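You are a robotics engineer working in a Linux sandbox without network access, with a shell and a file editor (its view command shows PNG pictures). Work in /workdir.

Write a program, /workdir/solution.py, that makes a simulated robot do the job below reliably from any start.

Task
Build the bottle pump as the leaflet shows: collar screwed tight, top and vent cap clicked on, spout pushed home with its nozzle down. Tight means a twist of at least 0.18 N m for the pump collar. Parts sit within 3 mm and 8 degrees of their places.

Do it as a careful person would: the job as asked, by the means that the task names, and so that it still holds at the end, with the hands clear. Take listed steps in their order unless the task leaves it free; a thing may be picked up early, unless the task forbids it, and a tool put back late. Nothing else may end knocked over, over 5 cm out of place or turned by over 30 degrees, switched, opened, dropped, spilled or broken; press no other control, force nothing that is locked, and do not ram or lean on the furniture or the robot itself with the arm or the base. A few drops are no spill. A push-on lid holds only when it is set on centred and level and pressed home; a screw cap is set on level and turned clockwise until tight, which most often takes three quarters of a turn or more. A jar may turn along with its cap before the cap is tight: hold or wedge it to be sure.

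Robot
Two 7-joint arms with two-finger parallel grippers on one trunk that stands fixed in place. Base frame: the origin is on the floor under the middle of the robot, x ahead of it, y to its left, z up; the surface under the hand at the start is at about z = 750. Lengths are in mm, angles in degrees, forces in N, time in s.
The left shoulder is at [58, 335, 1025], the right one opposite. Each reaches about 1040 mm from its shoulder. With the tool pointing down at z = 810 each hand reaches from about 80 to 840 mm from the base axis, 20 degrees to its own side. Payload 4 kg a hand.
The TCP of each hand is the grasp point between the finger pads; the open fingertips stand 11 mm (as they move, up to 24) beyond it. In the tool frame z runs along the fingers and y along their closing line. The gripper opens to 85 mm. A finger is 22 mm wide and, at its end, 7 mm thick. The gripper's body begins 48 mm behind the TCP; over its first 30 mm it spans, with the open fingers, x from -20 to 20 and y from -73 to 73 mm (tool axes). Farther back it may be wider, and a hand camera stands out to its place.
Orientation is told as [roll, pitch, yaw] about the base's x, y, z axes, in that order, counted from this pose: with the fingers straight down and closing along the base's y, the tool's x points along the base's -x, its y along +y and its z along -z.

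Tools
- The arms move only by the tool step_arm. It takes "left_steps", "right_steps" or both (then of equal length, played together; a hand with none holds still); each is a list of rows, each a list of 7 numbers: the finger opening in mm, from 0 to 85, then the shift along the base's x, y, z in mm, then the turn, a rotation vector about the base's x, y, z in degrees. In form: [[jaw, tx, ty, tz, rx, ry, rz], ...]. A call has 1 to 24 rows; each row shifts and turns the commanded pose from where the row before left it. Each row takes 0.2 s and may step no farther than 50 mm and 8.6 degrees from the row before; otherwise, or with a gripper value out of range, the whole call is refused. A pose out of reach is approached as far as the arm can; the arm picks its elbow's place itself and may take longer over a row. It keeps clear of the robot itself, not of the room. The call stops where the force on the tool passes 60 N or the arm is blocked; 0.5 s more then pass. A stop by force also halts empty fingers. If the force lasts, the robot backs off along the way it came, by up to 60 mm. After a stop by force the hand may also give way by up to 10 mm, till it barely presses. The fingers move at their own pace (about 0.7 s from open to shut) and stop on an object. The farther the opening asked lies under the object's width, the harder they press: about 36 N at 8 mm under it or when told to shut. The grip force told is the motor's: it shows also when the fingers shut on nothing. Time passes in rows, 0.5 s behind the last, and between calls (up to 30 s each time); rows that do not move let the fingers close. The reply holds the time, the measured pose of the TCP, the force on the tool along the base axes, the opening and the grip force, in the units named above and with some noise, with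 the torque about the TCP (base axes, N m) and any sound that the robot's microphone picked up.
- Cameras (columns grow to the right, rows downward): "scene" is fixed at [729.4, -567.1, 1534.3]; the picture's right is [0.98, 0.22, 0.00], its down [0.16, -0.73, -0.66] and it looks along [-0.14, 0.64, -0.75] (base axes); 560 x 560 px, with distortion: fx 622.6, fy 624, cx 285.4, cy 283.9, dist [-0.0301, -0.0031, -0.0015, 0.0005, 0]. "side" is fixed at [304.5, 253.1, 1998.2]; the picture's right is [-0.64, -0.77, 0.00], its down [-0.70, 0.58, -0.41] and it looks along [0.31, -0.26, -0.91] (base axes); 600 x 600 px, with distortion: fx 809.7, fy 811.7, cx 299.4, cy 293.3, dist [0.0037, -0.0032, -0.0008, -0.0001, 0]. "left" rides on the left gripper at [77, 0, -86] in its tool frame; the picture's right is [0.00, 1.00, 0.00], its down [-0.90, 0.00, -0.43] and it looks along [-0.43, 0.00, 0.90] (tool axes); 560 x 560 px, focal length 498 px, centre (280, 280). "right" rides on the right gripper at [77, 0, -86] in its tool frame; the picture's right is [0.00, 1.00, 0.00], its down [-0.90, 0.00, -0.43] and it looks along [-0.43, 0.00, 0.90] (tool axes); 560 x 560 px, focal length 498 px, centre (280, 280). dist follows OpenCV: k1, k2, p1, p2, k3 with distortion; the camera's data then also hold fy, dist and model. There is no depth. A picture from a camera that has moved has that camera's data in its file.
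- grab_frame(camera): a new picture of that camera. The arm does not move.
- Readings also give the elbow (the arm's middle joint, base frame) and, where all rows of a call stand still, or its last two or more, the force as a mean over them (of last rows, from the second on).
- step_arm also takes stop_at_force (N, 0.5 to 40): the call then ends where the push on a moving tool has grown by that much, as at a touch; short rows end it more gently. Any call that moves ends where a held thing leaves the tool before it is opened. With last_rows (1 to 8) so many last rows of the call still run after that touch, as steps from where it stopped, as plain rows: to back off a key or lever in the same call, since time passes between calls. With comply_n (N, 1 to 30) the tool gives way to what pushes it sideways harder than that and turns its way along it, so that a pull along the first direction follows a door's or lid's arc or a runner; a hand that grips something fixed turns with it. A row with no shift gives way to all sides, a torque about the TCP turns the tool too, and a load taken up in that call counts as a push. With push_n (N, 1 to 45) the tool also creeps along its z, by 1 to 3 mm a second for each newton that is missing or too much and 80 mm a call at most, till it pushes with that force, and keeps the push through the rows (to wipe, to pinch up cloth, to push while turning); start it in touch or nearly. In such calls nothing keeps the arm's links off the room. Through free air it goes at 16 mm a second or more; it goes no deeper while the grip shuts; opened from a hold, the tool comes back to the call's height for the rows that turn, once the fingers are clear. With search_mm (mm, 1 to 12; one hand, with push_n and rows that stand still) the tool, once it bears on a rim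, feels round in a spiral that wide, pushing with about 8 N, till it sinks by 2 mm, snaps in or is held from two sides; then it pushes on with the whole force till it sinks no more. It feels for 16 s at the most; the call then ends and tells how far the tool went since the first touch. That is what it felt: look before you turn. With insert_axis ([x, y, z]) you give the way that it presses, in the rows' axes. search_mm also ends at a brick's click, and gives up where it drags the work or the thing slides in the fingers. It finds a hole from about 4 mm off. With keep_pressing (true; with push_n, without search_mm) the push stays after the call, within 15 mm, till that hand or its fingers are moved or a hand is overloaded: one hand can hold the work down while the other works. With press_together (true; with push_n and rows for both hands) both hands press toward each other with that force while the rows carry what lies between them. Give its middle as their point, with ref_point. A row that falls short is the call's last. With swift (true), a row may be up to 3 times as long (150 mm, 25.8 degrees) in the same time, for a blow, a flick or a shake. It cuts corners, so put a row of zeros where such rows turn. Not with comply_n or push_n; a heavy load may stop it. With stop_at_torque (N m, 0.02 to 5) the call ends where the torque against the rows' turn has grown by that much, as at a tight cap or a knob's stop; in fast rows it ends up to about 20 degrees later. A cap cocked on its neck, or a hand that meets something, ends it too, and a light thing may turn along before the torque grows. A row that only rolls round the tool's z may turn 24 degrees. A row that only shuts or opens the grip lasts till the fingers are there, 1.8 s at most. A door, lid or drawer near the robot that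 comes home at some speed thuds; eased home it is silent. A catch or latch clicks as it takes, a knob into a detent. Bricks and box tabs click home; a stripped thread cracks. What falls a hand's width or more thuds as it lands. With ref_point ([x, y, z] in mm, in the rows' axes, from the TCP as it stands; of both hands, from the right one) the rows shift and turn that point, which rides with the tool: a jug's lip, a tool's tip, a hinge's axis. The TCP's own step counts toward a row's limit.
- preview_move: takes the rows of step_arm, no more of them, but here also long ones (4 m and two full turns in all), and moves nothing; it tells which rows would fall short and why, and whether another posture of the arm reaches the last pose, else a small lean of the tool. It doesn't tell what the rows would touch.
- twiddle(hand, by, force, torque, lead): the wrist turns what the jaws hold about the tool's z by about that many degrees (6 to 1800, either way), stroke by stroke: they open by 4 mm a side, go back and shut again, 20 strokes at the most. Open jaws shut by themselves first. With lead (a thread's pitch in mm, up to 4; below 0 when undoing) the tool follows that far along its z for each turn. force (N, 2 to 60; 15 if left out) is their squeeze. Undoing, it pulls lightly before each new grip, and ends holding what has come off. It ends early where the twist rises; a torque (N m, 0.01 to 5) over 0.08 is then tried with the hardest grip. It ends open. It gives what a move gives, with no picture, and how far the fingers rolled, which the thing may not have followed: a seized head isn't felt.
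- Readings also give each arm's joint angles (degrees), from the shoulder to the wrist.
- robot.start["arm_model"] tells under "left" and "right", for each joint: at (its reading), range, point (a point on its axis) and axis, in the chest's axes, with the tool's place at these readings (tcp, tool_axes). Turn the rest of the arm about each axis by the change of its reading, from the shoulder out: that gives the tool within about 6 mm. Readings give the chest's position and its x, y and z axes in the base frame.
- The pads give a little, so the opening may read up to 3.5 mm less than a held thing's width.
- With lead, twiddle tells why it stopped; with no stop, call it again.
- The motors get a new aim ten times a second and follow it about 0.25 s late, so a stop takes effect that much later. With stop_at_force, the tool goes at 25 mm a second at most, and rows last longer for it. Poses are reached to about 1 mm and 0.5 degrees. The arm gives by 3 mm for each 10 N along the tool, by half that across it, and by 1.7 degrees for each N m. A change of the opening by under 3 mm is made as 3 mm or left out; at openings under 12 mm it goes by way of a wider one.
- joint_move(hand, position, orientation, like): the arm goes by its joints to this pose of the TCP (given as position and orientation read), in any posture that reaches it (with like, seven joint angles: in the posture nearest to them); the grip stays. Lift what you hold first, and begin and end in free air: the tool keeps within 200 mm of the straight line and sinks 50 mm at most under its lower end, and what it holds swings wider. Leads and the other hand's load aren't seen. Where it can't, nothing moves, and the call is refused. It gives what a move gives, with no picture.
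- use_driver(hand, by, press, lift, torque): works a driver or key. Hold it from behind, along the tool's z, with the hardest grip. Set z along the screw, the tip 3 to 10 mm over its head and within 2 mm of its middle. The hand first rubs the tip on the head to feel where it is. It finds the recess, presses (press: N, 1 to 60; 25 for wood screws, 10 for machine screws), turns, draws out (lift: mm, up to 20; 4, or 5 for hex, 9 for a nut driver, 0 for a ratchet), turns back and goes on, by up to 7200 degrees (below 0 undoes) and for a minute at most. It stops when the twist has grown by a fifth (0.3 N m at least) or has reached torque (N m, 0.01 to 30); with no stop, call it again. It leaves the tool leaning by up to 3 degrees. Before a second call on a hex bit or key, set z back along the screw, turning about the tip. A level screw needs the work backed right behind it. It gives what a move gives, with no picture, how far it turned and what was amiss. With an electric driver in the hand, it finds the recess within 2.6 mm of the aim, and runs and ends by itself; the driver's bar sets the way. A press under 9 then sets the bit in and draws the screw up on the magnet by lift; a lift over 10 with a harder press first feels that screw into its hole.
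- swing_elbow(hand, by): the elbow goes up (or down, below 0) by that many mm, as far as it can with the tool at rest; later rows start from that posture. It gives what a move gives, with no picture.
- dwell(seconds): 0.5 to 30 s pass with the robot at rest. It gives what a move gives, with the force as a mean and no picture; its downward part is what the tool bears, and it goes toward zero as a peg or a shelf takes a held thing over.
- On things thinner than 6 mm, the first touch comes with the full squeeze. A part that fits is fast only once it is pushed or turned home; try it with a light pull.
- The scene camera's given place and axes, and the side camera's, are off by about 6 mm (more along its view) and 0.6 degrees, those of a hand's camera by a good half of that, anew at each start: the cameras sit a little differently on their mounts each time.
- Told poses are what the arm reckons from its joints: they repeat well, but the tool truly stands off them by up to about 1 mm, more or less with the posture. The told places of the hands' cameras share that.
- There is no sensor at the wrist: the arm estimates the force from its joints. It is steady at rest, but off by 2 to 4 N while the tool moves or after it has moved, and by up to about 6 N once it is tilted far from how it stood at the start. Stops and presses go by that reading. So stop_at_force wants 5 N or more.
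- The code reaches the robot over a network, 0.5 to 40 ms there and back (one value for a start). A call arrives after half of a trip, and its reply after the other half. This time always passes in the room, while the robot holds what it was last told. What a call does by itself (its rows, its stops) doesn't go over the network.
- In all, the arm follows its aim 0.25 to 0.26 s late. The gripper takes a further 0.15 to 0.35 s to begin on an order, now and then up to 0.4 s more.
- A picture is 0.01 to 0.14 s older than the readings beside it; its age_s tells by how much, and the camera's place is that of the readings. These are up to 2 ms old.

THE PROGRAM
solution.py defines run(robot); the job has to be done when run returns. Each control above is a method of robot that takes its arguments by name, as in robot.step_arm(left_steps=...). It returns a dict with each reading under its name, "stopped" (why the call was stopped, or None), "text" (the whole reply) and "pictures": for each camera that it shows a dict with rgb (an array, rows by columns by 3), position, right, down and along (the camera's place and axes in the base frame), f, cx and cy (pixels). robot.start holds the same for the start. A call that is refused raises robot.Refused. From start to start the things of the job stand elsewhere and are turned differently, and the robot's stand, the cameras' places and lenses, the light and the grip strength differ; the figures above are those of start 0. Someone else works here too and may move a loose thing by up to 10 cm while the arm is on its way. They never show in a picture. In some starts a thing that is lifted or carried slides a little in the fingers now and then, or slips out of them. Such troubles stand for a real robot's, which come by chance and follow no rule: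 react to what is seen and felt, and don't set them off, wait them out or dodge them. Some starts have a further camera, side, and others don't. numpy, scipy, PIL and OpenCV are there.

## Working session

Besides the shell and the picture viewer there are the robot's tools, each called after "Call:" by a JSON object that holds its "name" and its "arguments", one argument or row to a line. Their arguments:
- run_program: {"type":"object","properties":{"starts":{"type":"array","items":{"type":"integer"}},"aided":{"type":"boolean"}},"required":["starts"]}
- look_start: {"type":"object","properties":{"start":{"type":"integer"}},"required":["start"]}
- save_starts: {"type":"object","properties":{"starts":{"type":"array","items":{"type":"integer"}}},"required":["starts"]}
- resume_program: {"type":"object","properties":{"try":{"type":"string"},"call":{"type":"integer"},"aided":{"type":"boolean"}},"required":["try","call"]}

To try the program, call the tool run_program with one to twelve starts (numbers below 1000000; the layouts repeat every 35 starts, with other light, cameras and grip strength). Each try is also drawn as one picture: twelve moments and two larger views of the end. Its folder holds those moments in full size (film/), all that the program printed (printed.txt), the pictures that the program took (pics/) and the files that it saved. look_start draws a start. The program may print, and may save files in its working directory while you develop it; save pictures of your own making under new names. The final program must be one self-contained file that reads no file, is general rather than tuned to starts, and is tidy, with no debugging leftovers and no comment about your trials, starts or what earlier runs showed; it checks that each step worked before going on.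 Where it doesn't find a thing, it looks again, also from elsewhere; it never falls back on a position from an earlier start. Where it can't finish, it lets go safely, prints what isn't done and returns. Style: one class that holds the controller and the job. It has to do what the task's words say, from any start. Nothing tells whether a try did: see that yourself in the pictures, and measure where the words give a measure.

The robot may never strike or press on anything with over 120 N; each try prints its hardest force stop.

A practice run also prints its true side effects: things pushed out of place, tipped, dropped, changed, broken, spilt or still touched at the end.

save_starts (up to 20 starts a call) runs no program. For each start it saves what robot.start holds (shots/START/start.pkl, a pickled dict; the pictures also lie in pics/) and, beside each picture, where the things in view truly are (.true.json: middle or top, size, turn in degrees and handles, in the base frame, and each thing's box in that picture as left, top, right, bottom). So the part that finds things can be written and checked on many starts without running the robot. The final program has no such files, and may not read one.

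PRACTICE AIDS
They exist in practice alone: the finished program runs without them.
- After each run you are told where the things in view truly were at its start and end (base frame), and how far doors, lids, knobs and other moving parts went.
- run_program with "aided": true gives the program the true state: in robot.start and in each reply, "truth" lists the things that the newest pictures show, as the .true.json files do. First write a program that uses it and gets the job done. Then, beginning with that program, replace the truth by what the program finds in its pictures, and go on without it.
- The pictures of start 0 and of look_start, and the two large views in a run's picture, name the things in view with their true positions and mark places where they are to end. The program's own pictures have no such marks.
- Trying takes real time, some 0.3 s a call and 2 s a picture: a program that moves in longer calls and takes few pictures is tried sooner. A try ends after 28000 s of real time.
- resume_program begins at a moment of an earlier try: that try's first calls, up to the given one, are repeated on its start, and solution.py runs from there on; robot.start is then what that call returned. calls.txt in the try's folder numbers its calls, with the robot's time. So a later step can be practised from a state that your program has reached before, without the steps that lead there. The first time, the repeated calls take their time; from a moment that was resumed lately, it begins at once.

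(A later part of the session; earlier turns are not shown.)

```bash
cd /workdir && ./lg 061 175 'STEP.*spout' 'left the fingers' | head -40; echo =====; ./lg 061 176 'STEP.*spout' 'grip spout' | head -30; ./lg 061 176 'STEP.*screw' 'STEP.*top' | tail -8; echo =====; ./lg 061 180 'STEP.*bellows' 'STEP.*collar' | head -70;  ./lg 061 180 'STEP.*screw' 'STEP.*top' | tail -8
```

```text
[544 p59 726s] STEP push the spout home, nozzle down
[547 p59 739s] choose left cost 11.6 gap 5.5 yaw 170 tilt 8
[551 p60 744s] inspect spout 0.50 err [-0.1 -1.5 -1.3] tilt 92/95
[555 p61 746s] inspect spout 0.44 err [-0.5 -1. -1. ] tilt 91/95
[555 p61 746s] both spout err [0. -1.2 -0.1] tilt 92/95
[556 p61 746s] choose left cost 8.8 gap 2.5 yaw 170 tilt 16
[563 p61 759s] grip spout 2.70 2.90 short 4.5
[565 p61 762s] TROUBLE the fingers missed the spout
[573 p63 768s] search spout 0.56 err [1. -0.9 -1.6] tilt 90/95
[577 p64 774s] inspect spout 0.54 err [0.6 -0.7 -0.8] tilt 88/95
[581 p65 782s] inspect spout 0.49 err [0.7 -0.7 0.1] tilt 93/95
[581 p65 782s] both spout err [0.7 -0.7 0.2] tilt 93/95
[584 p65 799s] choose right cost 12.6 gap 4.7 yaw 171 tilt 8
[592 p65 809s] grip spout 10.50 21.10 short 0.6
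[594 p65 810s] choose right cost 0.2 gap 6.4 yaw -90 tilt 8
[598 p65 819s] TROUBLE the spout has left the fingers
=====
[534 p60 727s] STEP push the spout home, nozzle down
[534 p60 727s] TROUBLE there is no way to take hold of the spout
[542 p62 738s] search spout 0.02 err [330.9 -254.9 -5.7] tilt 2/0
[554 p65 752s] search spout 0.29 err [0.3 -1.1 4.7] tilt 4/0
[558 p66 761s] inspect spout 0.50 err [0.1 -1.8 0.4] tilt 3/0
[562 p67 766s] inspect spout 0.38 err [0.1 -1.8 -0.3] tilt 3/0
[562 p67 766s] both spout err [0.1 -1.8 -0.3] tilt 3/0
[563 p67 766s] choose left cost 1.4 gap 5.6 yaw 90 tilt 1
[568 p67 778s] grip spout 12.00 28.40 short -0.1
[456 p55 614s] stroke 120 False [-0.02 0.21] h 85.0 ([834.0, 852.0], 53.0)
[464 p55 630s] stroke 120 False [0.18 0.45] h 84.0 ([833.0, 851.0], -67.0)
[472 p55 647s] stroke 120 False [0.06 0.11] h 83.0 ([832.0, 850.0], 173.0)
[481 p55 664s] stroke 120 False [0.06 -0.27] h 82.0 ([831.0, 849.0], 54.0)
[491 p55 677s] stroke 17 True [0.61 0.29] h 81.0 ([831.0, 849.0], 37.0)
[497 p56 681s] pump body 0.60 err [0.4 -0.9 0.2] tilt 0/0
[497 p56 681s] seat collar 0.78 0.50 [-0.1 -0.6 -0.8] 0 err [0. -1.1 -0.6] tilt 0/0
[497 p56 681s] STEP click the top on
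=====
[313 p47 405s] STEP put the bellows on
[314 p47 405s] choose left cost 1.0 gap 5.5 yaw 165 tilt 8
[318 p48 410s] inspect bellows 0.27 err [-0.7 -0.2 1.8] tilt 0/0
[322 p49 414s] inspect bellows 0.16 err [-0.5 -0.3 0.9] tilt 0/0
[322 p49 414s] flat bellows 0.57 0.54 beyond -51 err [-0.8 -0.3 0. ] tilt 0/0
[322 p49 414s] both bellows err [-0.8 -0.3 0. ] tilt 0/0
[323 p49 414s] choose left cost 1.0 gap 5.5 yaw 165 tilt 8
[328 p49 422s] grip bellows 41.40 29.10 short 0.8
[330 p49 423s] choose left cost 0.0 gap 6.0 yaw 139 tilt 8
[332 p49 428s] stop stopped in row 23 (left hand): the held thing left the tool; the commanded pose is now the measured one
[332 p49 428s] heard thud
[332 p49 428s] TROUBLE the bellows has left the fingers
[340 p51 434s] search bellows 0.18 err [-57.2 214.3 -1.5] tilt 79/96
[344 p52 443s] inspect bellows 0.01 err [-40.8 199.1 -4.7] tilt 93/96
[352 p54 455s] search bellows 0.24 err [-0.5 -2.4 -4.8] tilt 98/96
[356 p55 464s] inspect bellows 0.06 err [-7.4 -17.7 -16.7] tilt 89/96
[364 p57 477s] search bellows 0.00 err [119. 95.9 2.4] tilt 2/96
[376 p60 490s] search bellows 0.12 err [251.9 317.3 -1.3] tilt 95/96
[380 p61 499s] inspect bellows 0.08 err [273.8 313. 6.5] tilt 89/96
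[388 p63 511s] search bellows 0.08 err [285.2 313.4 3.4] tilt 89/96
[400 p66 523s] search bellows 0.01 err [122.5 -131.7 1.8] tilt 178/96
[412 p69 537s] search bellows 0.06 err [-379. 446.6 3. ] tilt 15/96
[426 p72 553s] search bellows 0.04 err [164.8 -680.1 -1.7] tilt 67/96
[438 p75 567s] search bellows 0.06 err [-378.2 53.5 2.5] tilt 12/96
[438 p75 567s] TROUBLE the bellows is nowhere to be seen
[448 p77 580s] search bellows 0.12 err [249.8 313.7 10.2] tilt 90/96
[452 p78 588s] inspect bellows 0.07 err [271. 312.8 4.2] tilt 74/96
[460 p80 599s] search bellows 0.12 err [255. 311.5 2.8] tilt 69/96
[464 p81 608s] inspect bellows 0.12 err [282.6 314.7 8.4] tilt 92/96
[468 p82 615s] inspect bellows 0.08 err [308.6 320.5 0.8] tilt 95/96
[476 p84 630s] search bellows 0.05 err [251. 312.4 2.6] tilt 169/96
[488 p87 643s] search bellows 0.10 err [252.6 317.3 -2.5] tilt 96/96
[492 p88 651s] inspect bellows 0.09 err [274. 312.9 6.3] tilt 90/96
[496 p89 659s] inspect bellows 0.05 err [310. 318.6 3.3] tilt 94/96
[504 p91 674s] search bellows 0.02 err [515.7 299.6 3.3] tilt 5/96
[516 p94 687s] search bellows 0.10 err [-3.5 -3.2 -2.4] tilt 3/96
[520 p95 695s] inspect bellows 0.16 err [-0.4 -1.1 1.3] tilt 94/96
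[524 p96 704s] inspect bellows 0.12 err [-0.9 -0.7 0. ] tilt 95/96
[524 p96 704s] both bellows err [-0.9 -0.7 0. ] tilt 95/96
[525 p96 704s] choose left cost 0.1 gap 5.5 yaw -178 tilt 46
[533 p96 727s] grip bellows 41.40 29.50 short -0.8
[536 p97 729s] reverse bellows 0.48 0.36
[536 p97 729s] load bellows 0.48 [-3.4 0.8 3.1] err [-1.5 -0.8 -4. ] tilt 95/96
[537 p97 729s] choose left cost 0.0 gap 9.4 yaw -180 tilt 49
[541 p97 738s] laid bellows 1.60 ([750.0, 809.0], 173.0)
[547 p98 746s] inspect bellows 0.18 err [-1.1 -0.2 0.6] tilt 0/0
[551 p99 754s] inspect bellows 0.22 err [-1.2 -0.2 0.4] tilt 1/0
[551 p99 754s] flat bellows 0.55 0.53 beyond 136 err [-1. -0.1 0.2] tilt 0/0
[551 p99 754s] both bellows err [-1. -0.1 0.2] tilt 0/0
[552 p99 754s] choose left cost 0.0 gap 5.5 yaw 165 tilt 0
[556 p99 771s] grip bellows 41.40 29.10 short -0.8
[558 p99 772s] choose left cost 0.1 gap 6.0 yaw 162 tilt 0
[563 p100 779s] reverse bellows 0.58 0.27
[563 p100 779s] load bellows 0.58 [-0.4 0.8 -0. ] err [-0.7 -0.2 0. ] tilt 1/0
[563 p100 779s] pump body 0.67 err [-0.4 -0.3 0.2] tilt 0/0
[570 p100 791s] down bellows gap -0.1 [-1.3 -0.8 0.1] ([834.0, 892.0], 171.0)
[571 p100 791s] eased bellows -0.30 [-1.1 -0.8 -0.5] ([750.0, 842.0], 85.0)
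[577 p101 795s] pump body 0.67 err [-1. -0.7 0.2] tilt 0/0
[577 p101 795s] seat bellows 0.56 0.28 [0.2 -0.2 0.4] 1 err [-0.5 -0.7 0.6] tilt 1/0
[577 p101 795s] STEP put the collar on
[676 p107 964s] stroke 120 False [-0.09 0.29] h 85.0 ([834.0, 852.0], -157.0)
[683 p107 980s] stroke 120 False [0. -0.58] h 84.0 ([833.0, 851.0], 83.0)
[692 p107 997s] stroke 120 False [0.07 -0.1 ] h 83.0 ([832.0, 850.0], -37.0)
[701 p107 1014s] stroke 120 False [-0.07 0.21] h 82.0 ([831.0, 850.0], -157.0)
[711 p107 1030s] stroke 25 True [0.76 0.32] h 81.0 ([831.0, 849.0], -174.0)
[717 p108 1034s] pump body 0.63 err [-0.6 -0.2 0.2] tilt 0/0
[717 p108 1034s] seat collar 0.76 0.46 [-0.2 -0.2 -0.8] 0 err [-0.5 -1.4 -0.6] tilt 0/0
[717 p108 1034s] STEP click the top on
```

```bash
cd /workdir && python3 final.py && python3 -m py_compile solution.py && wc -l solution.py && grep -nE "note\(|pickle|open\(|truth|imwrite|\.save" solution.py | head; md5sum solution.py; sed -n 1,80p solution.py
```

```text
unused attrs set()
1785 lines; longest [126, 126, 127, 127, 128, 128, 128, 128, 128, 128, 129, 130] over 130: 0
1785 solution.py
bb7e990d2a800521736217313d1786fa  solution.py
"""Builds the bottle pump with two arms, guided by the cameras on the hands.

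Parts are found by colour and placed by fitting the edges of their shapes to the pictures. The body is stood between
the arms, and the other parts go on in the leaflet's order; the right hand steadies the pump wherever force is needed.
Poses are 4 x 4 matrices in the base frame; lengths are in mm and angles in degrees.
"""
from contextlib import suppress
from functools import lru_cache, partial
from heapq import heapify, heappop, heappush
from itertools import product
from types import SimpleNamespace as Record

import cv2
import numpy as np
from scipy.optimize import least_squares
from scipy.spatial import KDTree
from scipy.spatial.transform import Rotation

X, Y, Z = np.eye(3)
DOWN = np.diag([-1.0, 1.0, -1.0])
TABLE = 750.2
WORKSPACE = ((200, -550), (1000, 650))


# ------------------------------------------------------------------ geometry

def unit(v):
    return v / (np.linalg.norm(v, axis=-1, keepdims=True) + 1e-12)


def turn(vector):
    """Rotation matrix of a rotation vector in degrees."""
    return cv2.Rodrigues(np.radians(np.asarray(vector, float)))[0]


def turn_of(R):
    return Rotation.from_matrix(R).as_rotvec(degrees=True)


def angle(a, b):
    return np.degrees(np.arccos(np.clip(unit(a) @ unit(b), -1, 1)))


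def swing(a, b):
    """The least rotation that takes direction a to direction b."""
    return turn(unit(np.cross(a, b)) * angle(a, b))


def bearing(v):
    return np.degrees(np.arctan2(v[1], v[0]))


def wrap(degrees):
    return (degrees + 180) % 360 - 180


def pose(t=(0, 0, 0), R=np.eye(3)):
    T = np.eye(4)
    T[:3, :3], T[:3, 3] = R, t
    return T


def inverse(T):
    return pose(-T[:3, :3].T @ T[:3, 3], T[:3, :3].T)


def apply(T, points):
    return np.asarray(points, float) @ T[:3, :3].T + T[:3, 3]


def shifted(T, by):
    return pose(T[:3, 3] + by, T[:3, :3])


def upright(T):
    """The pose stood straight on the table."""
    return pose(np.r_[T[:2, 3], TABLE], turn(Z * bearing(T[:3, 0])))


def tool_axes(yaw, lean=0.0, roll=0.0):
```

Call:
{"name": "run_program", "arguments": {
  "starts": [181,182,183,184,185,186,188,190,191,192,193,194]
}}

```text
start 181: the program ran to its end; ended at 896 s after 687 calls; force stops 0; side effects: none; picture: runs/062_start181/film.png
truly, at the start (base frame, mm): pump body middle [544.0, -17.0, 801.0], turned -166.0 degrees; pump valve middle [662.0, 275.0, 771.0], turned 56.0 degrees; pump spring middle [676.0, 213.0, 775.0], turned -157.0 degrees; spring cap middle [607.0, 210.0, 763.0], turned -72.0 degrees; pump bellows middle [598.0, -103.0, 784.0], turned -88.0 degrees; pump spout middle [659.0, 89.0, 769.0], turned -50.0 degrees; vent cap middle [521.0, 55.0, 764.0], turned 69.0 degrees; pump collar middle [658.0, -182.0, 764.0], turned 21.0 degrees; pump top middle [552.0, -181.0, 767.0], turned -46.0 degrees; pump kit tray middle [579.0, 29.0, 773.0], turned -90.0 degrees
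truly, at the end (base frame, mm): pump body middle [373.0, 0.0, 796.0], turned 84.0 degrees; pump valve middle [372.0, 1.0, 844.0], turned 10.0 degrees; pump spring middle [372.0, 2.0, 848.0], turned 173.0 degrees; spring cap middle [371.0, 2.0, 870.0], turned -87.0 degrees; pump bellows middle [372.0, 1.0, 863.0], turned -118.0 degrees; pump spout middle [381.0, 81.0, 794.0], turned 84.0 degrees; vent cap middle [368.0, -42.0, 817.0], turned -177.0 degrees; pump collar middle [373.0, 1.0, 840.0], turned 54.0 degrees; pump top middle [372.0, 1.0, 896.0], turned -9.0 degrees
Trying again because the body does not stand as it was set down.
Trying again because the bellows has shifted in the fingers.
The collar bears a twist of 0.58 N m.
Trying again because the spout has left the fingers.
The pump is built.

start 182: the program ran to its end; ended at 1468 s after 1127 calls; force stops 0; side effects: pump spout on the floor; picture: runs/062_start182/film.png
truly, at the start (base frame, mm): pump body middle [551.0, 71.0, 801.0], turned -95.0 degrees; pump valve middle [567.0, 145.0, 771.0], turned 47.0 degrees; pump spring middle [595.0, 224.0, 775.0], turned -136.0 degrees; spring cap middle [685.0, 61.0, 764.0], turned -132.0 degrees; pump bellows middle [656.0, 0.0, 784.0], turned 80.0 degrees; pump spout middle [636.0, 189.0, 764.0], turned -27.0 degrees; vent cap middle [506.0, 363.0, 759.0], turned 43.0 degrees; pump collar middle [606.0, -78.0, 764.0], turned -38.0 degrees; pump top middle [513.0, -28.0, 767.0], turned 109.0 degrees; pump kit tray middle [581.0, 67.0, 773.0], turned -95.0 degrees
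truly, at the end (base frame, mm): pump body middle [354.0, 1.0, 796.0], turned 83.0 degrees; pump valve middle [354.0, 3.0, 844.0], turned 9.0 degrees; pump spring middle [354.0, 2.0, 848.0], turned 146.0 degrees; spring cap middle [355.0, 2.0, 870.0], turned -109.0 degrees; pump bellows middle [354.0, 3.0, 863.0], turned 62.0 degrees; pump spout middle [525.0, -36.0, 9.0], turned 66.0 degrees; vent cap middle [349.0, -41.0, 817.0], turned 65.0 degrees; pump collar middle [354.0, 3.0, 840.0], turned -75.0 degrees; pump top middle [354.0, 3.0, 896.0], turned 102.0 degrees
The collar bears a twist of 0.27 N m.
Trying again because the spout has left the fingers.
Trying again because the spout is nowhere to be seen.
Trying again because the spout is nowhere to be seen.
Trying again because the spout is nowhere to be seen.
Trying again because the spout is nowhere to be seen.
Trying again because the spout is nowhere to be seen.
Trying again because the spout is nowhere to be seen.
Trying again because the spout is nowhere to be seen.
Trying again because the spout is nowhere to be seen.
Stopped because the spout is nowhere to be seen. Not done: push the spout home, nozzle down.

start 183: the program ran to its end; ended at 755 s after 567 calls; force stops 0; side effects: none; picture: runs/062_start183/film.png
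truly, at the start (base frame, mm): pump body middle [622.0, 118.0, 801.0], turned -71.0 degrees; pump valve middle [659.0, 298.0, 771.0], turned 169.0 degrees; pump spring middle [709.0, 383.0, 775.0], turned -150.0 degrees; spring cap middle [792.0, 194.0, 764.0], turned 137.0 degrees; pump bellows middle [726.0, 178.0, 784.0], turned 110.0 degrees; pump spout middle [809.0, 287.0, 761.0], turned -64.0 degrees; vent cap middle [660.0, 248.0, 764.0], turned 177.0 degrees; pump collar middle [770.0, -47.0, 764.0], turned 127.0 degrees; pump top middle [650.0, -40.0, 767.0], turned -94.0 degrees; pump kit tray middle [688.0, 160.0, 773.0], turned -90.0 degrees
truly, at the end (base frame, mm): pump body middle [430.0, -3.0, 796.0], turned 82.0 degrees; pump valve middle [431.0, -2.0, 844.0], turned 123.0 degrees; pump spring middle [431.0, -3.0, 848.0], turned 166.0 degrees; spring cap middle [432.0, -2.0, 870.0], turned 68.0 degrees; pump bellows middle [430.0, -2.0, 863.0], turned 81.0 degrees; pump spout middle [442.0, 77.0, 794.0], turned 82.0 degrees; vent cap middle [424.0, -45.0, 817.0], turned -83.0 degrees; pump collar middle [431.0, -2.0, 840.0], turned 107.0 degrees; pump top middle [430.0, -2.0, 896.0], turned -104.0 degrees
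The collar bears a twist of 0.36 N m.
The pump is built.

start 184: the program ran to its end; ended at 767 s after 583 calls; force stops 0; side effects: none; picture: runs/062_start184/film.png
truly, at the start (base frame, mm): pump body middle [617.0, 4.0, 801.0], turned -19.0 degrees; pump valve middle [635.0, 197.0, 771.0], turned -62.0 degrees; pump spring middle [679.0, -95.0, 775.0], turned 17.0 degrees; spring cap middle [836.0, 159.0, 758.0], turned -40.0 degrees; pump bellows middle [736.0, 37.0, 784.0], turned 56.0 degrees; pump spout middle [754.0, 163.0, 781.0], turned -89.0 degrees; vent cap middle [615.0, 93.0, 764.0], turned -126.0 degrees; pump collar middle [710.0, -196.0, 764.0], turned 28.0 degrees; pump top middle [603.0, -138.0, 767.0], turned 52.0 degrees
truly, at the end (base frame, mm): pump body middle [434.0, 0.0, 796.0], turned 84.0 degrees; pump valve middle [434.0, 1.0, 844.0], turned -94.0 degrees; pump spring middle [434.0, 1.0, 848.0], turned 44.0 degrees; spring cap middle [434.0, 2.0, 870.0], turned -46.0 degrees; pump bellows middle [434.0, 1.0, 863.0], turned 40.0 degrees; pump spout middle [442.0, 81.0, 794.0], turned 85.0 degrees; vent cap middle [430.0, -43.0, 817.0], turned -14.0 degrees; pump collar middle [434.0, 1.0, 840.0], turned 38.0 degrees; pump top middle [434.0, 1.0, 896.0], turned 25.0 degrees
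The collar bears a twist of 0.32 N m.
The pump is built.

start 185: the program ran to its end; ended at 880 s after 660 calls; force stops 0; side effects: none; picture: runs/062_start185/film.png
truly, at the start (base frame, mm): pump body middle [609.0, 107.0, 801.0], turned -111.0 degrees; pump valve middle [504.0, 183.0, 766.0], turned -15.0 degrees; pump spring middle [790.0, 200.0, 770.0], turned 44.0 degrees; spring cap middle [720.0, 241.0, 763.0], turned 37.0 degrees; pump bellows middle [706.0, -75.0, 784.0], turned -111.0 degrees; pump spout middle [704.0, 137.0, 764.0], turned -87.0 degrees; vent cap middle [503.0, -12.0, 759.0], turned 50.0 degrees; pump collar middle [620.0, -55.0, 764.0], turned 19.0 degrees; pump top middle [727.0, -166.0, 767.0], turned 137.0 degrees; pump kit tray middle [638.0, 60.0, 773.0], turned -90.0 degrees
truly, at the end (base frame, mm): pump body middle [430.0, -2.0, 796.0], turned 84.0 degrees; pump valve middle [431.0, 0.0, 844.0], turned -38.0 degrees; pump spring middle [430.0, 0.0, 848.0], turned 16.0 degrees; spring cap middle [430.0, 1.0, 870.0], turned 76.0 degrees; pump bellows middle [431.0, 0.0, 863.0], turned -87.0 degrees; pump spout middle [438.0, 79.0, 794.0], turned 84.0 degrees; vent cap middle [426.0, -44.0, 817.0], turned 135.0 degrees; pump collar middle [430.0, 0.0, 840.0], turned -9.0 degrees; pump top middle [431.0, 0.0, 896.0], turned -148.0 degrees
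Trying again because the spring has left the fingers.
The collar bears a twist of 0.53 N m.
Trying again because the spout has left the fingers.
The pump is built.

start 186: the program ran to its end; ended at 742 s after 553 calls; force stops 0; side effects: none; picture: runs/062_start186/film.png
truly, at the start (base frame, mm): pump body middle [559.0, -42.0, 801.0], turned 104.0 degrees; pump valve middle [605.0, 206.0, 771.0], turned 87.0 degrees; pump spring middle [631.0, 54.0, 775.0], turned -90.0 degrees; spring cap middle [789.0, 5.0, 758.0], turned 161.0 degrees; pump bellows middle [712.0, 19.0, 784.0], turned -180.0 degrees; pump spout middle [708.0, 120.0, 781.0], turned -90.0 degrees; vent cap middle [538.0, -131.0, 764.0], turned 164.0 degrees; pump collar middle [703.0, -192.0, 764.0], turned 67.0 degrees; pump top middle [575.0, -205.0, 767.0], turned -13.0 degrees; pump kit tray middle [638.0, -40.0, 773.0], turned -90.0 degrees
truly, at the end (base frame, mm): pump body middle [436.0, 1.0, 796.0], turned 83.0 degrees; pump valve middle [436.0, 3.0, 844.0], turned 50.0 degrees; pump spring middle [436.0, 2.0, 848.0], turned -109.0 degrees; spring cap middle [436.0, 2.0, 870.0], turned 154.0 degrees; pump bellows middle [437.0, 2.0, 863.0], turned 164.0 degrees; pump spout middle [446.0, 81.0, 794.0], turned 83.0 degrees; vent cap middle [431.0, -41.0, 817.0], turned -110.0 degrees; pump collar middle [436.0, 2.0, 840.0], turned 75.0 degrees; pump top middle [437.0, 2.0, 896.0], turned 9.0 degrees
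The collar bears a twist of 0.80 N m.
The pump is built.

start 188: the program ran to its end; ended at 854 s after 640 calls; force stops 0; side effects: none; picture: runs/062_start188/film.png
truly, at the start (base frame, mm): pump body middle [585.0, -33.0, 801.0], turned -173.0 degrees; pump valve middle [543.0, 142.0, 771.0], turned -2.0 degrees; pump spring middle [782.0, -13.0, 770.0], turned 79.0 degrees; spring cap middle [633.0, 165.0, 763.0], turned -90.0 degrees; pump bellows middle [694.0, -39.0, 784.0], turned 101.0 degrees; pump spout middle [694.0, 104.0, 764.0], turned 175.0 degrees; vent cap middle [504.0, 187.0, 759.0], turned -118.0 degrees; pump collar middle [653.0, -245.0, 764.0], turned 135.0 degrees; pump top middle [573.0, -141.0, 767.0], turned -44.0 degrees; pump kit tray middle [638.0, -40.0, 773.0], turned -90.0 degrees
truly, at the end (base frame, mm): pump body middle [435.0, -1.0, 796.0], turned 84.0 degrees; pump valve middle [435.0, 0.0, 844.0], turned -25.0 degrees; pump spring middle [435.0, 0.0, 848.0], turned 64.0 degrees; spring cap middle [435.0, -1.0, 870.0], turned -131.0 degrees; pump bellows middle [435.0, 0.0, 863.0], turned 88.0 degrees; pump spout middle [443.0, 80.0, 794.0], turned 85.0 degrees; vent cap middle [430.0, -43.0, 817.0], turned -31.0 degrees; pump collar middle [435.0, 0.0, 840.0], turned 147.0 degrees; pump top middle [435.0, 0.0, 896.0], turned -38.0 degrees
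Trying again because the fingers missed the spring cap.
The collar bears a twist of 0.63 N m.
The pump is built.

start 190: the program ran to its end; ended at 796 s after 596 calls; force stops 0; side effects: none; picture: runs/062_start190/film.png
truly, at the start (base frame, mm): pump body middle [567.0, 152.0, 801.0], turned -93.0 degrees; pump valve middle [624.0, 419.0, 771.0], turned 156.0 degrees; pump spring middle [655.0, 303.0, 775.0], turned -157.0 degrees; spring cap middle [640.0, 365.0, 763.0], turned 175.0 degrees; pump bellows middle [657.0, 77.0, 784.0], turned 124.0 degrees; pump spout middle [809.0, 302.0, 759.0], turned -113.0 degrees; vent cap middle [566.0, 342.0, 764.0], turned 83.0 degrees; pump collar middle [706.0, 188.0, 764.0], turned -26.0 degrees; pump top middle [595.0, -34.0, 767.0], turned -60.0 degrees; pump kit tray middle [640.0, 190.0, 773.0], turned -90.0 degrees
truly, at the end (base frame, mm): pump body middle [428.0, 0.0, 796.0], turned 83.0 degrees; pump valve middle [428.0, 1.0, 844.0], turned 101.0 degrees; pump spring middle [430.0, 1.0, 848.0], turned 171.0 degrees; spring cap middle [429.0, 1.0, 870.0], turned 147.0 degrees; pump bellows middle [429.0, 1.0, 863.0], turned 108.0 degrees; pump spout middle [438.0, 81.0, 794.0], turned 84.0 degrees; vent cap middle [423.0, -42.0, 817.0], turned 166.0 degrees; pump collar middle [428.0, 1.0, 840.0], turned -68.0 degrees; pump top middle [429.0, 1.0, 896.0], turned -47.0 degrees; pump kit tray middle [640.0, 190.0, 773.0], turned -90.0 degrees
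The collar bears a twist of 0.63 N m.
The pump is built.

start 191: the program ran to its end; ended at 773 s after 567 calls; force stops 0; side effects: none; picture: runs/062_start191/film.png
truly, at the start (base frame, mm): pump body middle [607.0, -98.0, 801.0], turned -101.0 degrees; pump valve middle [599.0, 53.0, 771.0], turned 46.0 degrees; pump spring middle [788.0, -68.0, 770.0], turned 123.0 degrees; spring cap middle [667.0, 5.0, 763.0], turned -176.0 degrees; pump bellows middle [708.0, -123.0, 784.0], turned -173.0 degrees; pump spout middle [690.0, 91.0, 781.0], turned -87.0 degrees; vent cap middle [528.0, -90.0, 764.0], turned 104.0 degrees; pump collar middle [689.0, -207.0, 764.0], turned -148.0 degrees; pump top middle [584.0, -208.0, 767.0], turned -178.0 degrees; pump kit tray middle [627.0, -72.0, 773.0], turned -87.0 degrees
truly, at the end (base frame, mm): pump body middle [412.0, -1.0, 796.0], turned 83.0 degrees; pump valve middle [412.0, 1.0, 844.0], turned 27.0 degrees; pump spring middle [412.0, 2.0, 848.0], turned 155.0 degrees; spring cap middle [412.0, 2.0, 870.0], turned -165.0 degrees; pump bellows middle [412.0, 1.0, 863.0], turned -149.0 degrees; pump spout middle [421.0, 80.0, 794.0], turned 84.0 degrees; vent cap middle [406.0, -43.0, 817.0], turned -175.0 degrees; pump collar middle [412.0, 1.0, 840.0], turned -135.0 degrees; pump top middle [412.0, 1.0, 896.0], turned -144.0 degrees
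The collar bears a twist of 0.60 N m.
The pump is built.

start 192: the program ran to its end; ended at 739 s after 561 calls; force stops 0; side effects: none; picture: runs/062_start192/film.png
truly, at the start (base frame, mm): pump body middle [571.0, 75.0, 801.0], turned 105.0 degrees; pump valve middle [574.0, 276.0, 771.0], turned -134.0 degrees; pump spring middle [619.0, 313.0, 775.0], turned 6.0 degrees; spring cap middle [709.0, 29.0, 763.0], turned -116.0 degrees; pump bellows middle [783.0, 346.0, 781.0], turned -12.0 degrees; pump spout middle [708.0, 320.0, 781.0], turned -90.0 degrees; vent cap middle [534.0, 197.0, 764.0], turned 96.0 degrees; pump collar middle [722.0, 126.0, 764.0], turned -13.0 degrees; pump top middle [605.0, -53.0, 767.0], turned 50.0 degrees; pump kit tray middle [638.0, 160.0, 773.0], turned -90.0 degrees
truly, at the end (base frame, mm): pump body middle [428.0, 0.0, 796.0], turned 81.0 degrees; pump valve middle [428.0, 2.0, 844.0], turned 179.0 degrees; pump spring middle [428.0, 2.0, 848.0], turned -35.0 degrees; spring cap middle [428.0, 2.0, 870.0], turned -140.0 degrees; pump bellows middle [428.0, 1.0, 863.0], turned -62.0 degrees; pump spout middle [440.0, 80.0, 794.0], turned 81.0 degrees; vent cap middle [422.0, -42.0, 817.0], turned 179.0 degrees; pump collar middle [428.0, 2.0, 840.0], turned -55.0 degrees; pump top middle [428.0, 1.0, 896.0], turned 41.0 degrees; pump kit tray middle [638.0, 160.0, 773.0], turned -90.0 degrees
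The collar bears a twist of 0.70 N m.
The pump is built.

start 193: the program ran to its end; ended at 811 s after 596 calls; force stops 0; side effects: none; picture: runs/062_start193/film.png
truly, at the start (base frame, mm): pump body middle [560.0, 26.0, 801.0], turned 80.0 degrees; pump valve middle [646.0, 300.0, 771.0], turned 180.0 degrees; pump spring middle [623.0, 177.0, 775.0], turned -126.0 degrees; spring cap middle [605.0, 274.0, 763.0], turned -88.0 degrees; pump bellows middle [708.0, -44.0, 784.0], turned 117.0 degrees; pump spout middle [694.0, 239.0, 761.0], turned -8.0 degrees; vent cap middle [459.0, 282.0, 759.0], turned 176.0 degrees; pump collar middle [635.0, -147.0, 764.0], turned 48.0 degrees; pump top middle [533.0, -132.0, 767.0], turned -166.0 degrees; pump kit tray middle [617.0, 69.0, 773.0], turned -88.0 degrees
truly, at the end (base frame, mm): pump body middle [412.0, -1.0, 796.0], turned 83.0 degrees; pump valve middle [412.0, 0.0, 844.0], turned 135.0 degrees; pump spring middle [412.0, 0.0, 848.0], turned -160.0 degrees; spring cap middle [413.0, 0.0, 870.0], turned -134.0 degrees; pump bellows middle [412.0, 0.0, 863.0], turned 103.0 degrees; pump spout middle [422.0, 79.0, 794.0], turned 83.0 degrees; vent cap middle [407.0, -44.0, 817.0], turned -87.0 degrees; pump collar middle [412.0, 0.0, 840.0], turned 43.0 degrees; pump top middle [412.0, 0.0, 896.0], turned 166.0 degrees
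The collar bears a twist of 0.47 N m.
The pump is built.

start 194: the program ran to its end; ended at 784 s after 577 calls; force stops 0; side effects: none; picture: runs/062_start194/film.png
truly, at the start (base frame, mm): pump body middle [555.0, 127.0, 801.0], turned 13.0 degrees; pump valve middle [521.0, 432.0, 766.0], turned -143.0 degrees; pump spring middle [682.0, -33.0, 775.0], turned -90.0 degrees; spring cap middle [639.0, 205.0, 763.0], turned 131.0 degrees; pump bellows middle [577.0, 37.0, 784.0], turned -8.0 degrees; pump spout middle [715.0, 360.0, 761.0], turned -65.0 degrees; vent cap middle [623.0, 391.0, 764.0], turned -118.0 degrees; pump collar middle [681.0, 138.0, 764.0], turned 178.0 degrees; pump top middle [531.0, -44.0, 767.0], turned -92.0 degrees; pump kit tray middle [597.0, 154.0, 773.0], turned -92.0 degrees
truly, at the end (base frame, mm): pump body middle [369.0, 0.0, 796.0], turned 81.0 degrees; pump valve middle [369.0, 1.0, 844.0], turned 152.0 degrees; pump spring middle [370.0, 1.0, 848.0], turned -80.0 degrees; spring cap middle [369.0, 1.0, 870.0], turned 112.0 degrees; pump bellows middle [369.0, 2.0, 863.0], turned -27.0 degrees; pump spout middle [381.0, 80.0, 794.0], turned 82.0 degrees; vent cap middle [363.0, -42.0, 817.0], turned -114.0 degrees; pump collar middle [369.0, 1.0, 840.0], turned 130.0 degrees; pump top middle [369.0, 2.0, 896.0], turned -93.0 degrees; pump kit tray middle [597.0, 154.0, 773.0], turned -92.0 degrees
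The collar bears a twist of 0.27 N m.
The pump is built.
```

View /workdir/runs/062_start182/film.png

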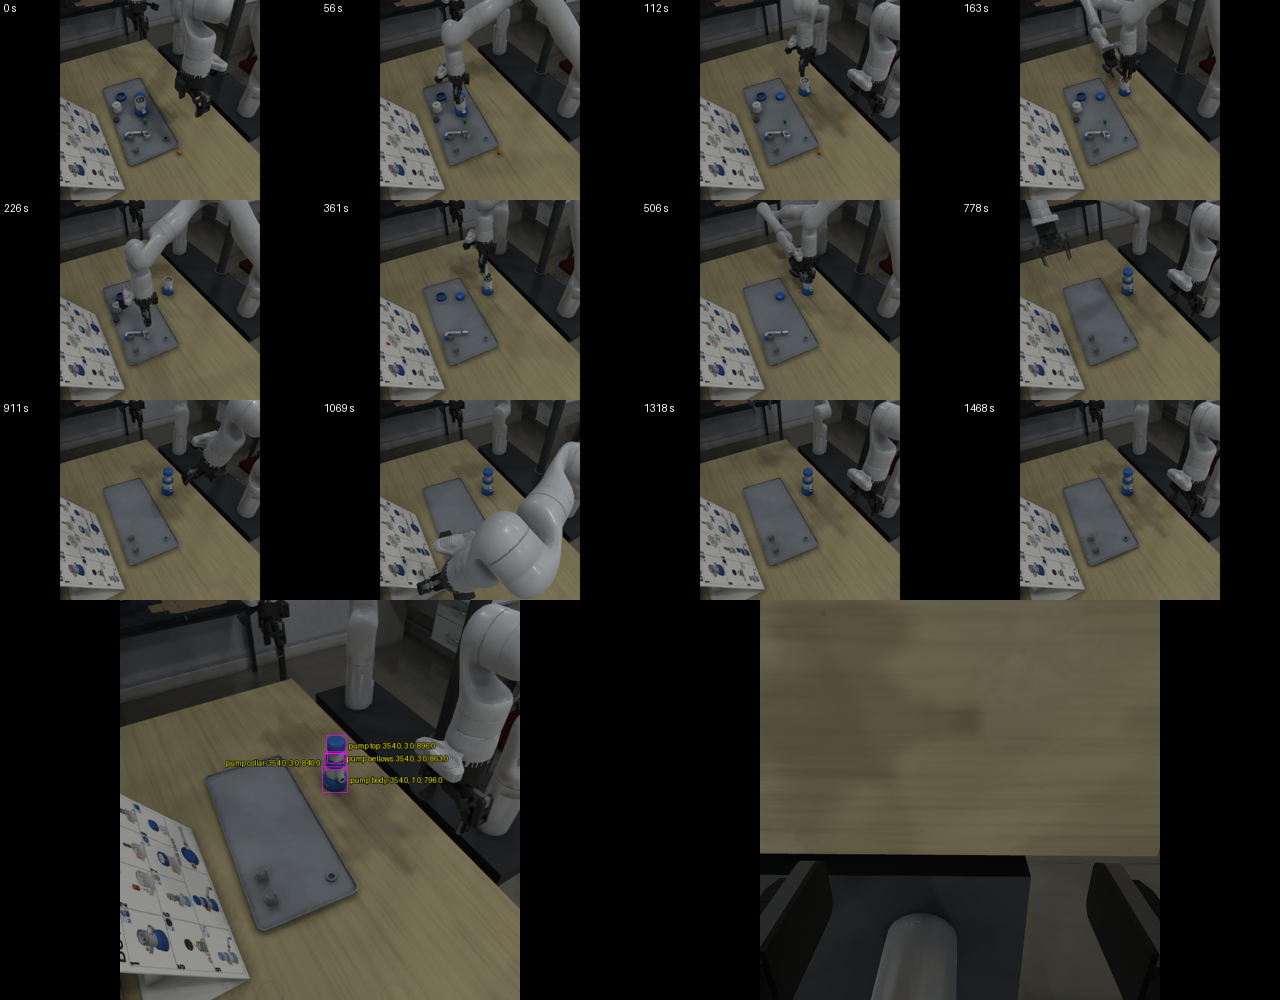

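```bash
cd /workdir && ls runs/062_start182 | head; wc -l runs/062_start182/calls.txt; grep -n "def " solution.py | sed -n 1,200p
```

```text
calls.txt
film
film.png
pics
printed.txt
solution.py
1127 runs/062_start182/calls.txt
27:def unit(v):
31:def turn(vector):
36:def turn_of(R):
40:def angle(a, b):
44:def swing(a, b):
49:def bearing(v):
53:def wrap(degrees):
57:def pose(t=(0, 0, 0), R=np.eye(3)):
63:def inverse(T):
67:def apply(T, points):
71:def shifted(T, by):
75:def upright(T):
80:def tool_axes(yaw, lean=0.0, roll=0.0):
85:def fingertip(opening):
96:def turned(profile, colour, frame=pose(), ends=True):
107:def rod(radius, z0, z1, colour, frame=pose(), ends=True):
111:def box(low, high, colour, frame=pose()):
115:def coil():
125:def contains(solid, points):
135:def solid_edges(solid, eye, gap):
139:    def line(a, b):
179:def solid_points(solid, gap):
192:def painted_points(shape, gap=2.0):
199:def surface(name, gap=2.0):
204:def finger_shape(opening):
212:def spout_shape():
255:def make_view(picture, mount, tool, opening):
264:def project(view, points):
269:def in_frame(view, uv, margin=3):
273:def sample(image, uv):
281:def hidden(points, eye, blockers):
293:def visible_edges(view, shape, T, pixels=5.0, blockers=()):
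307:def edge_map(view, blur):
320:def edge_agreement(view, uv, normals, blur):
327:def moved(T, p, axes, centre):
333:def hunt(views, shape, T, leeway, axes, centre, blockers):
352:def nearest_edges(view, uv, normals, reach):
366:def adjust(groups, spread, reaches=(5, 4, 3, 2, 2)):
396:def fit(views, shape, T, leeway, axes=np.eye(3), pivot=(0, 0, 0), blockers=()):
408:def fit_mount(views, shape, T):
413:    def misfit(p):
421:        def place(p, view, k):
440:def colour_map(view, colour):
471:def colour_share(view, name, T, blockers):
479:def colour_layer(views, grid, colour, height):
492:def make_grid(low, high, cell):
496:def cells_of(grid, points):
502:def colour_kernels(points, colours, cell):
517:def colour_matches(views, grid, cloud, attitudes, taken, peaks, floor=TABLE + 2):
539:def cloud_of(places, gap=2.0):
544:def middle(name):
549:def stands(T):
553:def flipped(name, T):
558:def best(fits):
563:def fit_part(views, name, T, leeway, axes, pivot, blockers=()):
569:def refine(views, name, T, extras=()):
584:def settled(views, name, T, tray):
598:def find_furniture(views):
616:def attitudes(name, tilt=0):
626:def taken_by(places, name):
631:def candidates(views, grid, name, ways, taken, floor=TABLE + 2, extras=(), either_end=False):
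641:def find_part(views, grid, name, ways, taken, floor=TABLE + 2):
645:def find_stray(views, grid, name, taken, extras=(), close=False):
650:    def rank(pair):
663:def grid_around(name, T):
668:def find_again(views, name, T, taken):
682:def part(width, tips, band, seat=(0, 0, 0), press=6, slack=3.5):
705:def hand_points(opening):
709:def clearance(tool, opening, points):
717:def grip_pose(tips, R, width):
722:def camera_pose(target, R, distance):
727:def standing_grasps(name, T):
738:def resting(name, R, spot):
743:def pitched(held, pitch):
750:def fallen_grasps(name, T):
766:def spout_grasps(T):
778:def pushes(name, T, others):
794:def tilt_and_twist(start, goal):
800:def between(start, goal, pace=40.0, long_way=False):
810:def steps_through(poses, pace=40.0):
816:def lifted(poses, carried, obstacles, low):
847:    def __init__(self, robot):
870:    def call(self, control, **arguments):
876:    def tool(self, hand):
880:    def width(self, hand):
883:    def force(self, hand):
886:    def play(self, hand, steps, **options):
899:    def has_slipped_out(self):
902:    def carries(self, hand):
905:    def rest(self, hand, rows=1):
908:    def jaws(self, hand, opening):
912:    def open_if_empty(self, hand):
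916:    def is_at(self, hand, goal, mm, degrees):
920:    def follow(self, hand, steps, goal):
926:    def glide(self, hand, goal, pace=40.0):
929:    def creep(self, hand, goal):
934:    def nudge(self, hand, shift, pace=40.0, **options):
938:    def settle(self, hand, goal, within=0.4):
943:    def can_play(self, hand, steps):
956:    def things(self):
959:    def cloud_without(self, name):
962:    def route(self, hand, *goals):
974:    def raised(self, hand, poses, low=False):
983:    def travel(self, hand, *goals):
994:    def parked(self, hand):
997:    def park(self, hand):
1002:    def unwind(self, hand):
1012:    def make_room(self, hand):
1019:    def within_reach(self, hand, T):
1022:    def winding(self, hand, T):
1027:    def strain(self, hand, T):
1034:    def choose(self, name, options, width, margin, wanted=5.0, least=0.8):
1039:        def alike(hand, T, choices):
1066:    def look(self, hand):
1071:    def view_from_above(self, hand, x, y, height, ahead=0.0):
1085:    def survey(self):
1093:    def read_survey(self):
1103:    def search(self, name, decoys=()):
1134:    def fittings(self, without=None):
1139:    def locate_pump(self, view, without=None):
1151:    def locate_load(self, view):
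1156:        def best_fit(guesses, *leeways):
1179:    def sight_on_pump(self, name, T, back=0):
1194:    def pump_top(self):
1197:    def calibrate(self, hand):
1220:    def plan_grasp(self, name, hands, target=None):
1238:    def push_clear(self, name):
1253:    def sightings(self, hand, name, stations, finder):
1270:    def inspect(self, name, target=None):
1278:    def inspect_stray(self, name, leans):
1286:        def awkwardness(T):
1289:        def station(wanted):
1297:        def finder(views, T, taken):
1302:    def pick(self, name, target=None):
1319:    def grasp(self, name, hand, goal, opening):
1336:    def let_go(self, hand, back=45):
1341:    def free_spots(self, centres, radius):
1347:    def lay_down(self, spots, ways):
1359:    def set_down(self):
1372:    def lay_aside(self):
1386:    def take(self, name, target=None):
1401:    def steadying_pose(self, end):
1407:    def steady(self, end):
1420:    def unsteady(self):
1429:    def stand_body(self, heading):
1437:    def is_handy(self, end):
1444:    def over_seat(self, rise):
1450:    def fetch(self, name):
1468:    def aim(self, hand):
1476:    def push_load(self, shift, force):
1483:    def put_on(self, name):
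1495:    def beside_seat(self, name, T):
1498:    def retake(self, name, T):
1508:    def lower_onto_seat(self, name):
1540:    def check_seat(self, name):
1552:    def twists(self):
1560:    def screw_collar(self):
1567:        def grip(height, yaw):
1607:    def check_collar(self):
1613:    def outlet(self):
1616:    def plug_in_spout(self):
1620:        def holding(depth):
1645:    def on_spout(self, roll):
1650:    def check_spout(self):
1672:    def press_spout(self):
1687:    def push_spout_home(self):
1722:    def persist(self, step, *arguments):
1741:    def build(self):
1770:    def withdraw(self):
1784:def run(robot):
```

```bash
cd /workdir && awk '{print}' runs/062_start182/calls.txt | sed -n 495,560p | cut -c1-260
```

```text
495 698.0 s preview_move
496 703.4 s step_arm
497 707.5 s step_arm
498 708.2 s step_arm
499 708.3 s grab_frame
500 709.8 s preview_move
501 714.4 s step_arm
502 716.9 s step_arm
503 718.8 s step_arm
504 719.5 s step_arm
505 719.5 s grab_frame
506 721.1 s preview_move
507 724.0 s step_arm
508 725.1 s step_arm
509 726.1 s step_arm
510 726.1 s preview_move
511 730.8 s step_arm
512 730.9 s preview_move
513 736.3 s step_arm
514 737.1 s step_arm
515 737.8 s step_arm
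516 737.9 s grab_frame
517 737.9 s preview_move
518 740.2 s step_arm
519 740.9 s step_arm
520 741.0 s grab_frame
521 742.7 s preview_move
522 746.8 s step_arm
523 748.3 s step_arm
524 748.4 s grab_frame
525 748.4 s preview_move
526 750.6 s step_arm
527 751.3 s step_arm
528 751.3 s grab_frame
529 751.4 s preview_move
530 753.5 s step_arm
531 754.3 s step_arm
532 754.3 s grab_frame
533 756.8 s preview_move
534 760.9 s step_arm
535 761.6 s step_arm
536 761.7 s grab_frame
537 761.8 s preview_move
538 764.0 s step_arm
539 764.8 s step_arm
540 764.8 s grab_frame
541 764.9 s preview_move
542 767.2 s step_arm
543 767.9 s step_arm
544 767.9 s grab_frame
545 770.4 s preview_move
546 774.2 s step_arm
547 774.2 s preview_move
548 778.4 s step_arm
549 779.1 s step_arm
550 779.2 s grab_frame
551 779.2 s preview_move
552 781.4 s step_arm
553 782.1 s step_arm
554 782.1 s grab_frame
555 782.2 s preview_move
556 784.3 s step_arm
557 785.1 s step_arm
558 785.1 s grab_frame
559 787.6 s preview_move
560 791.8 s step_arm
```

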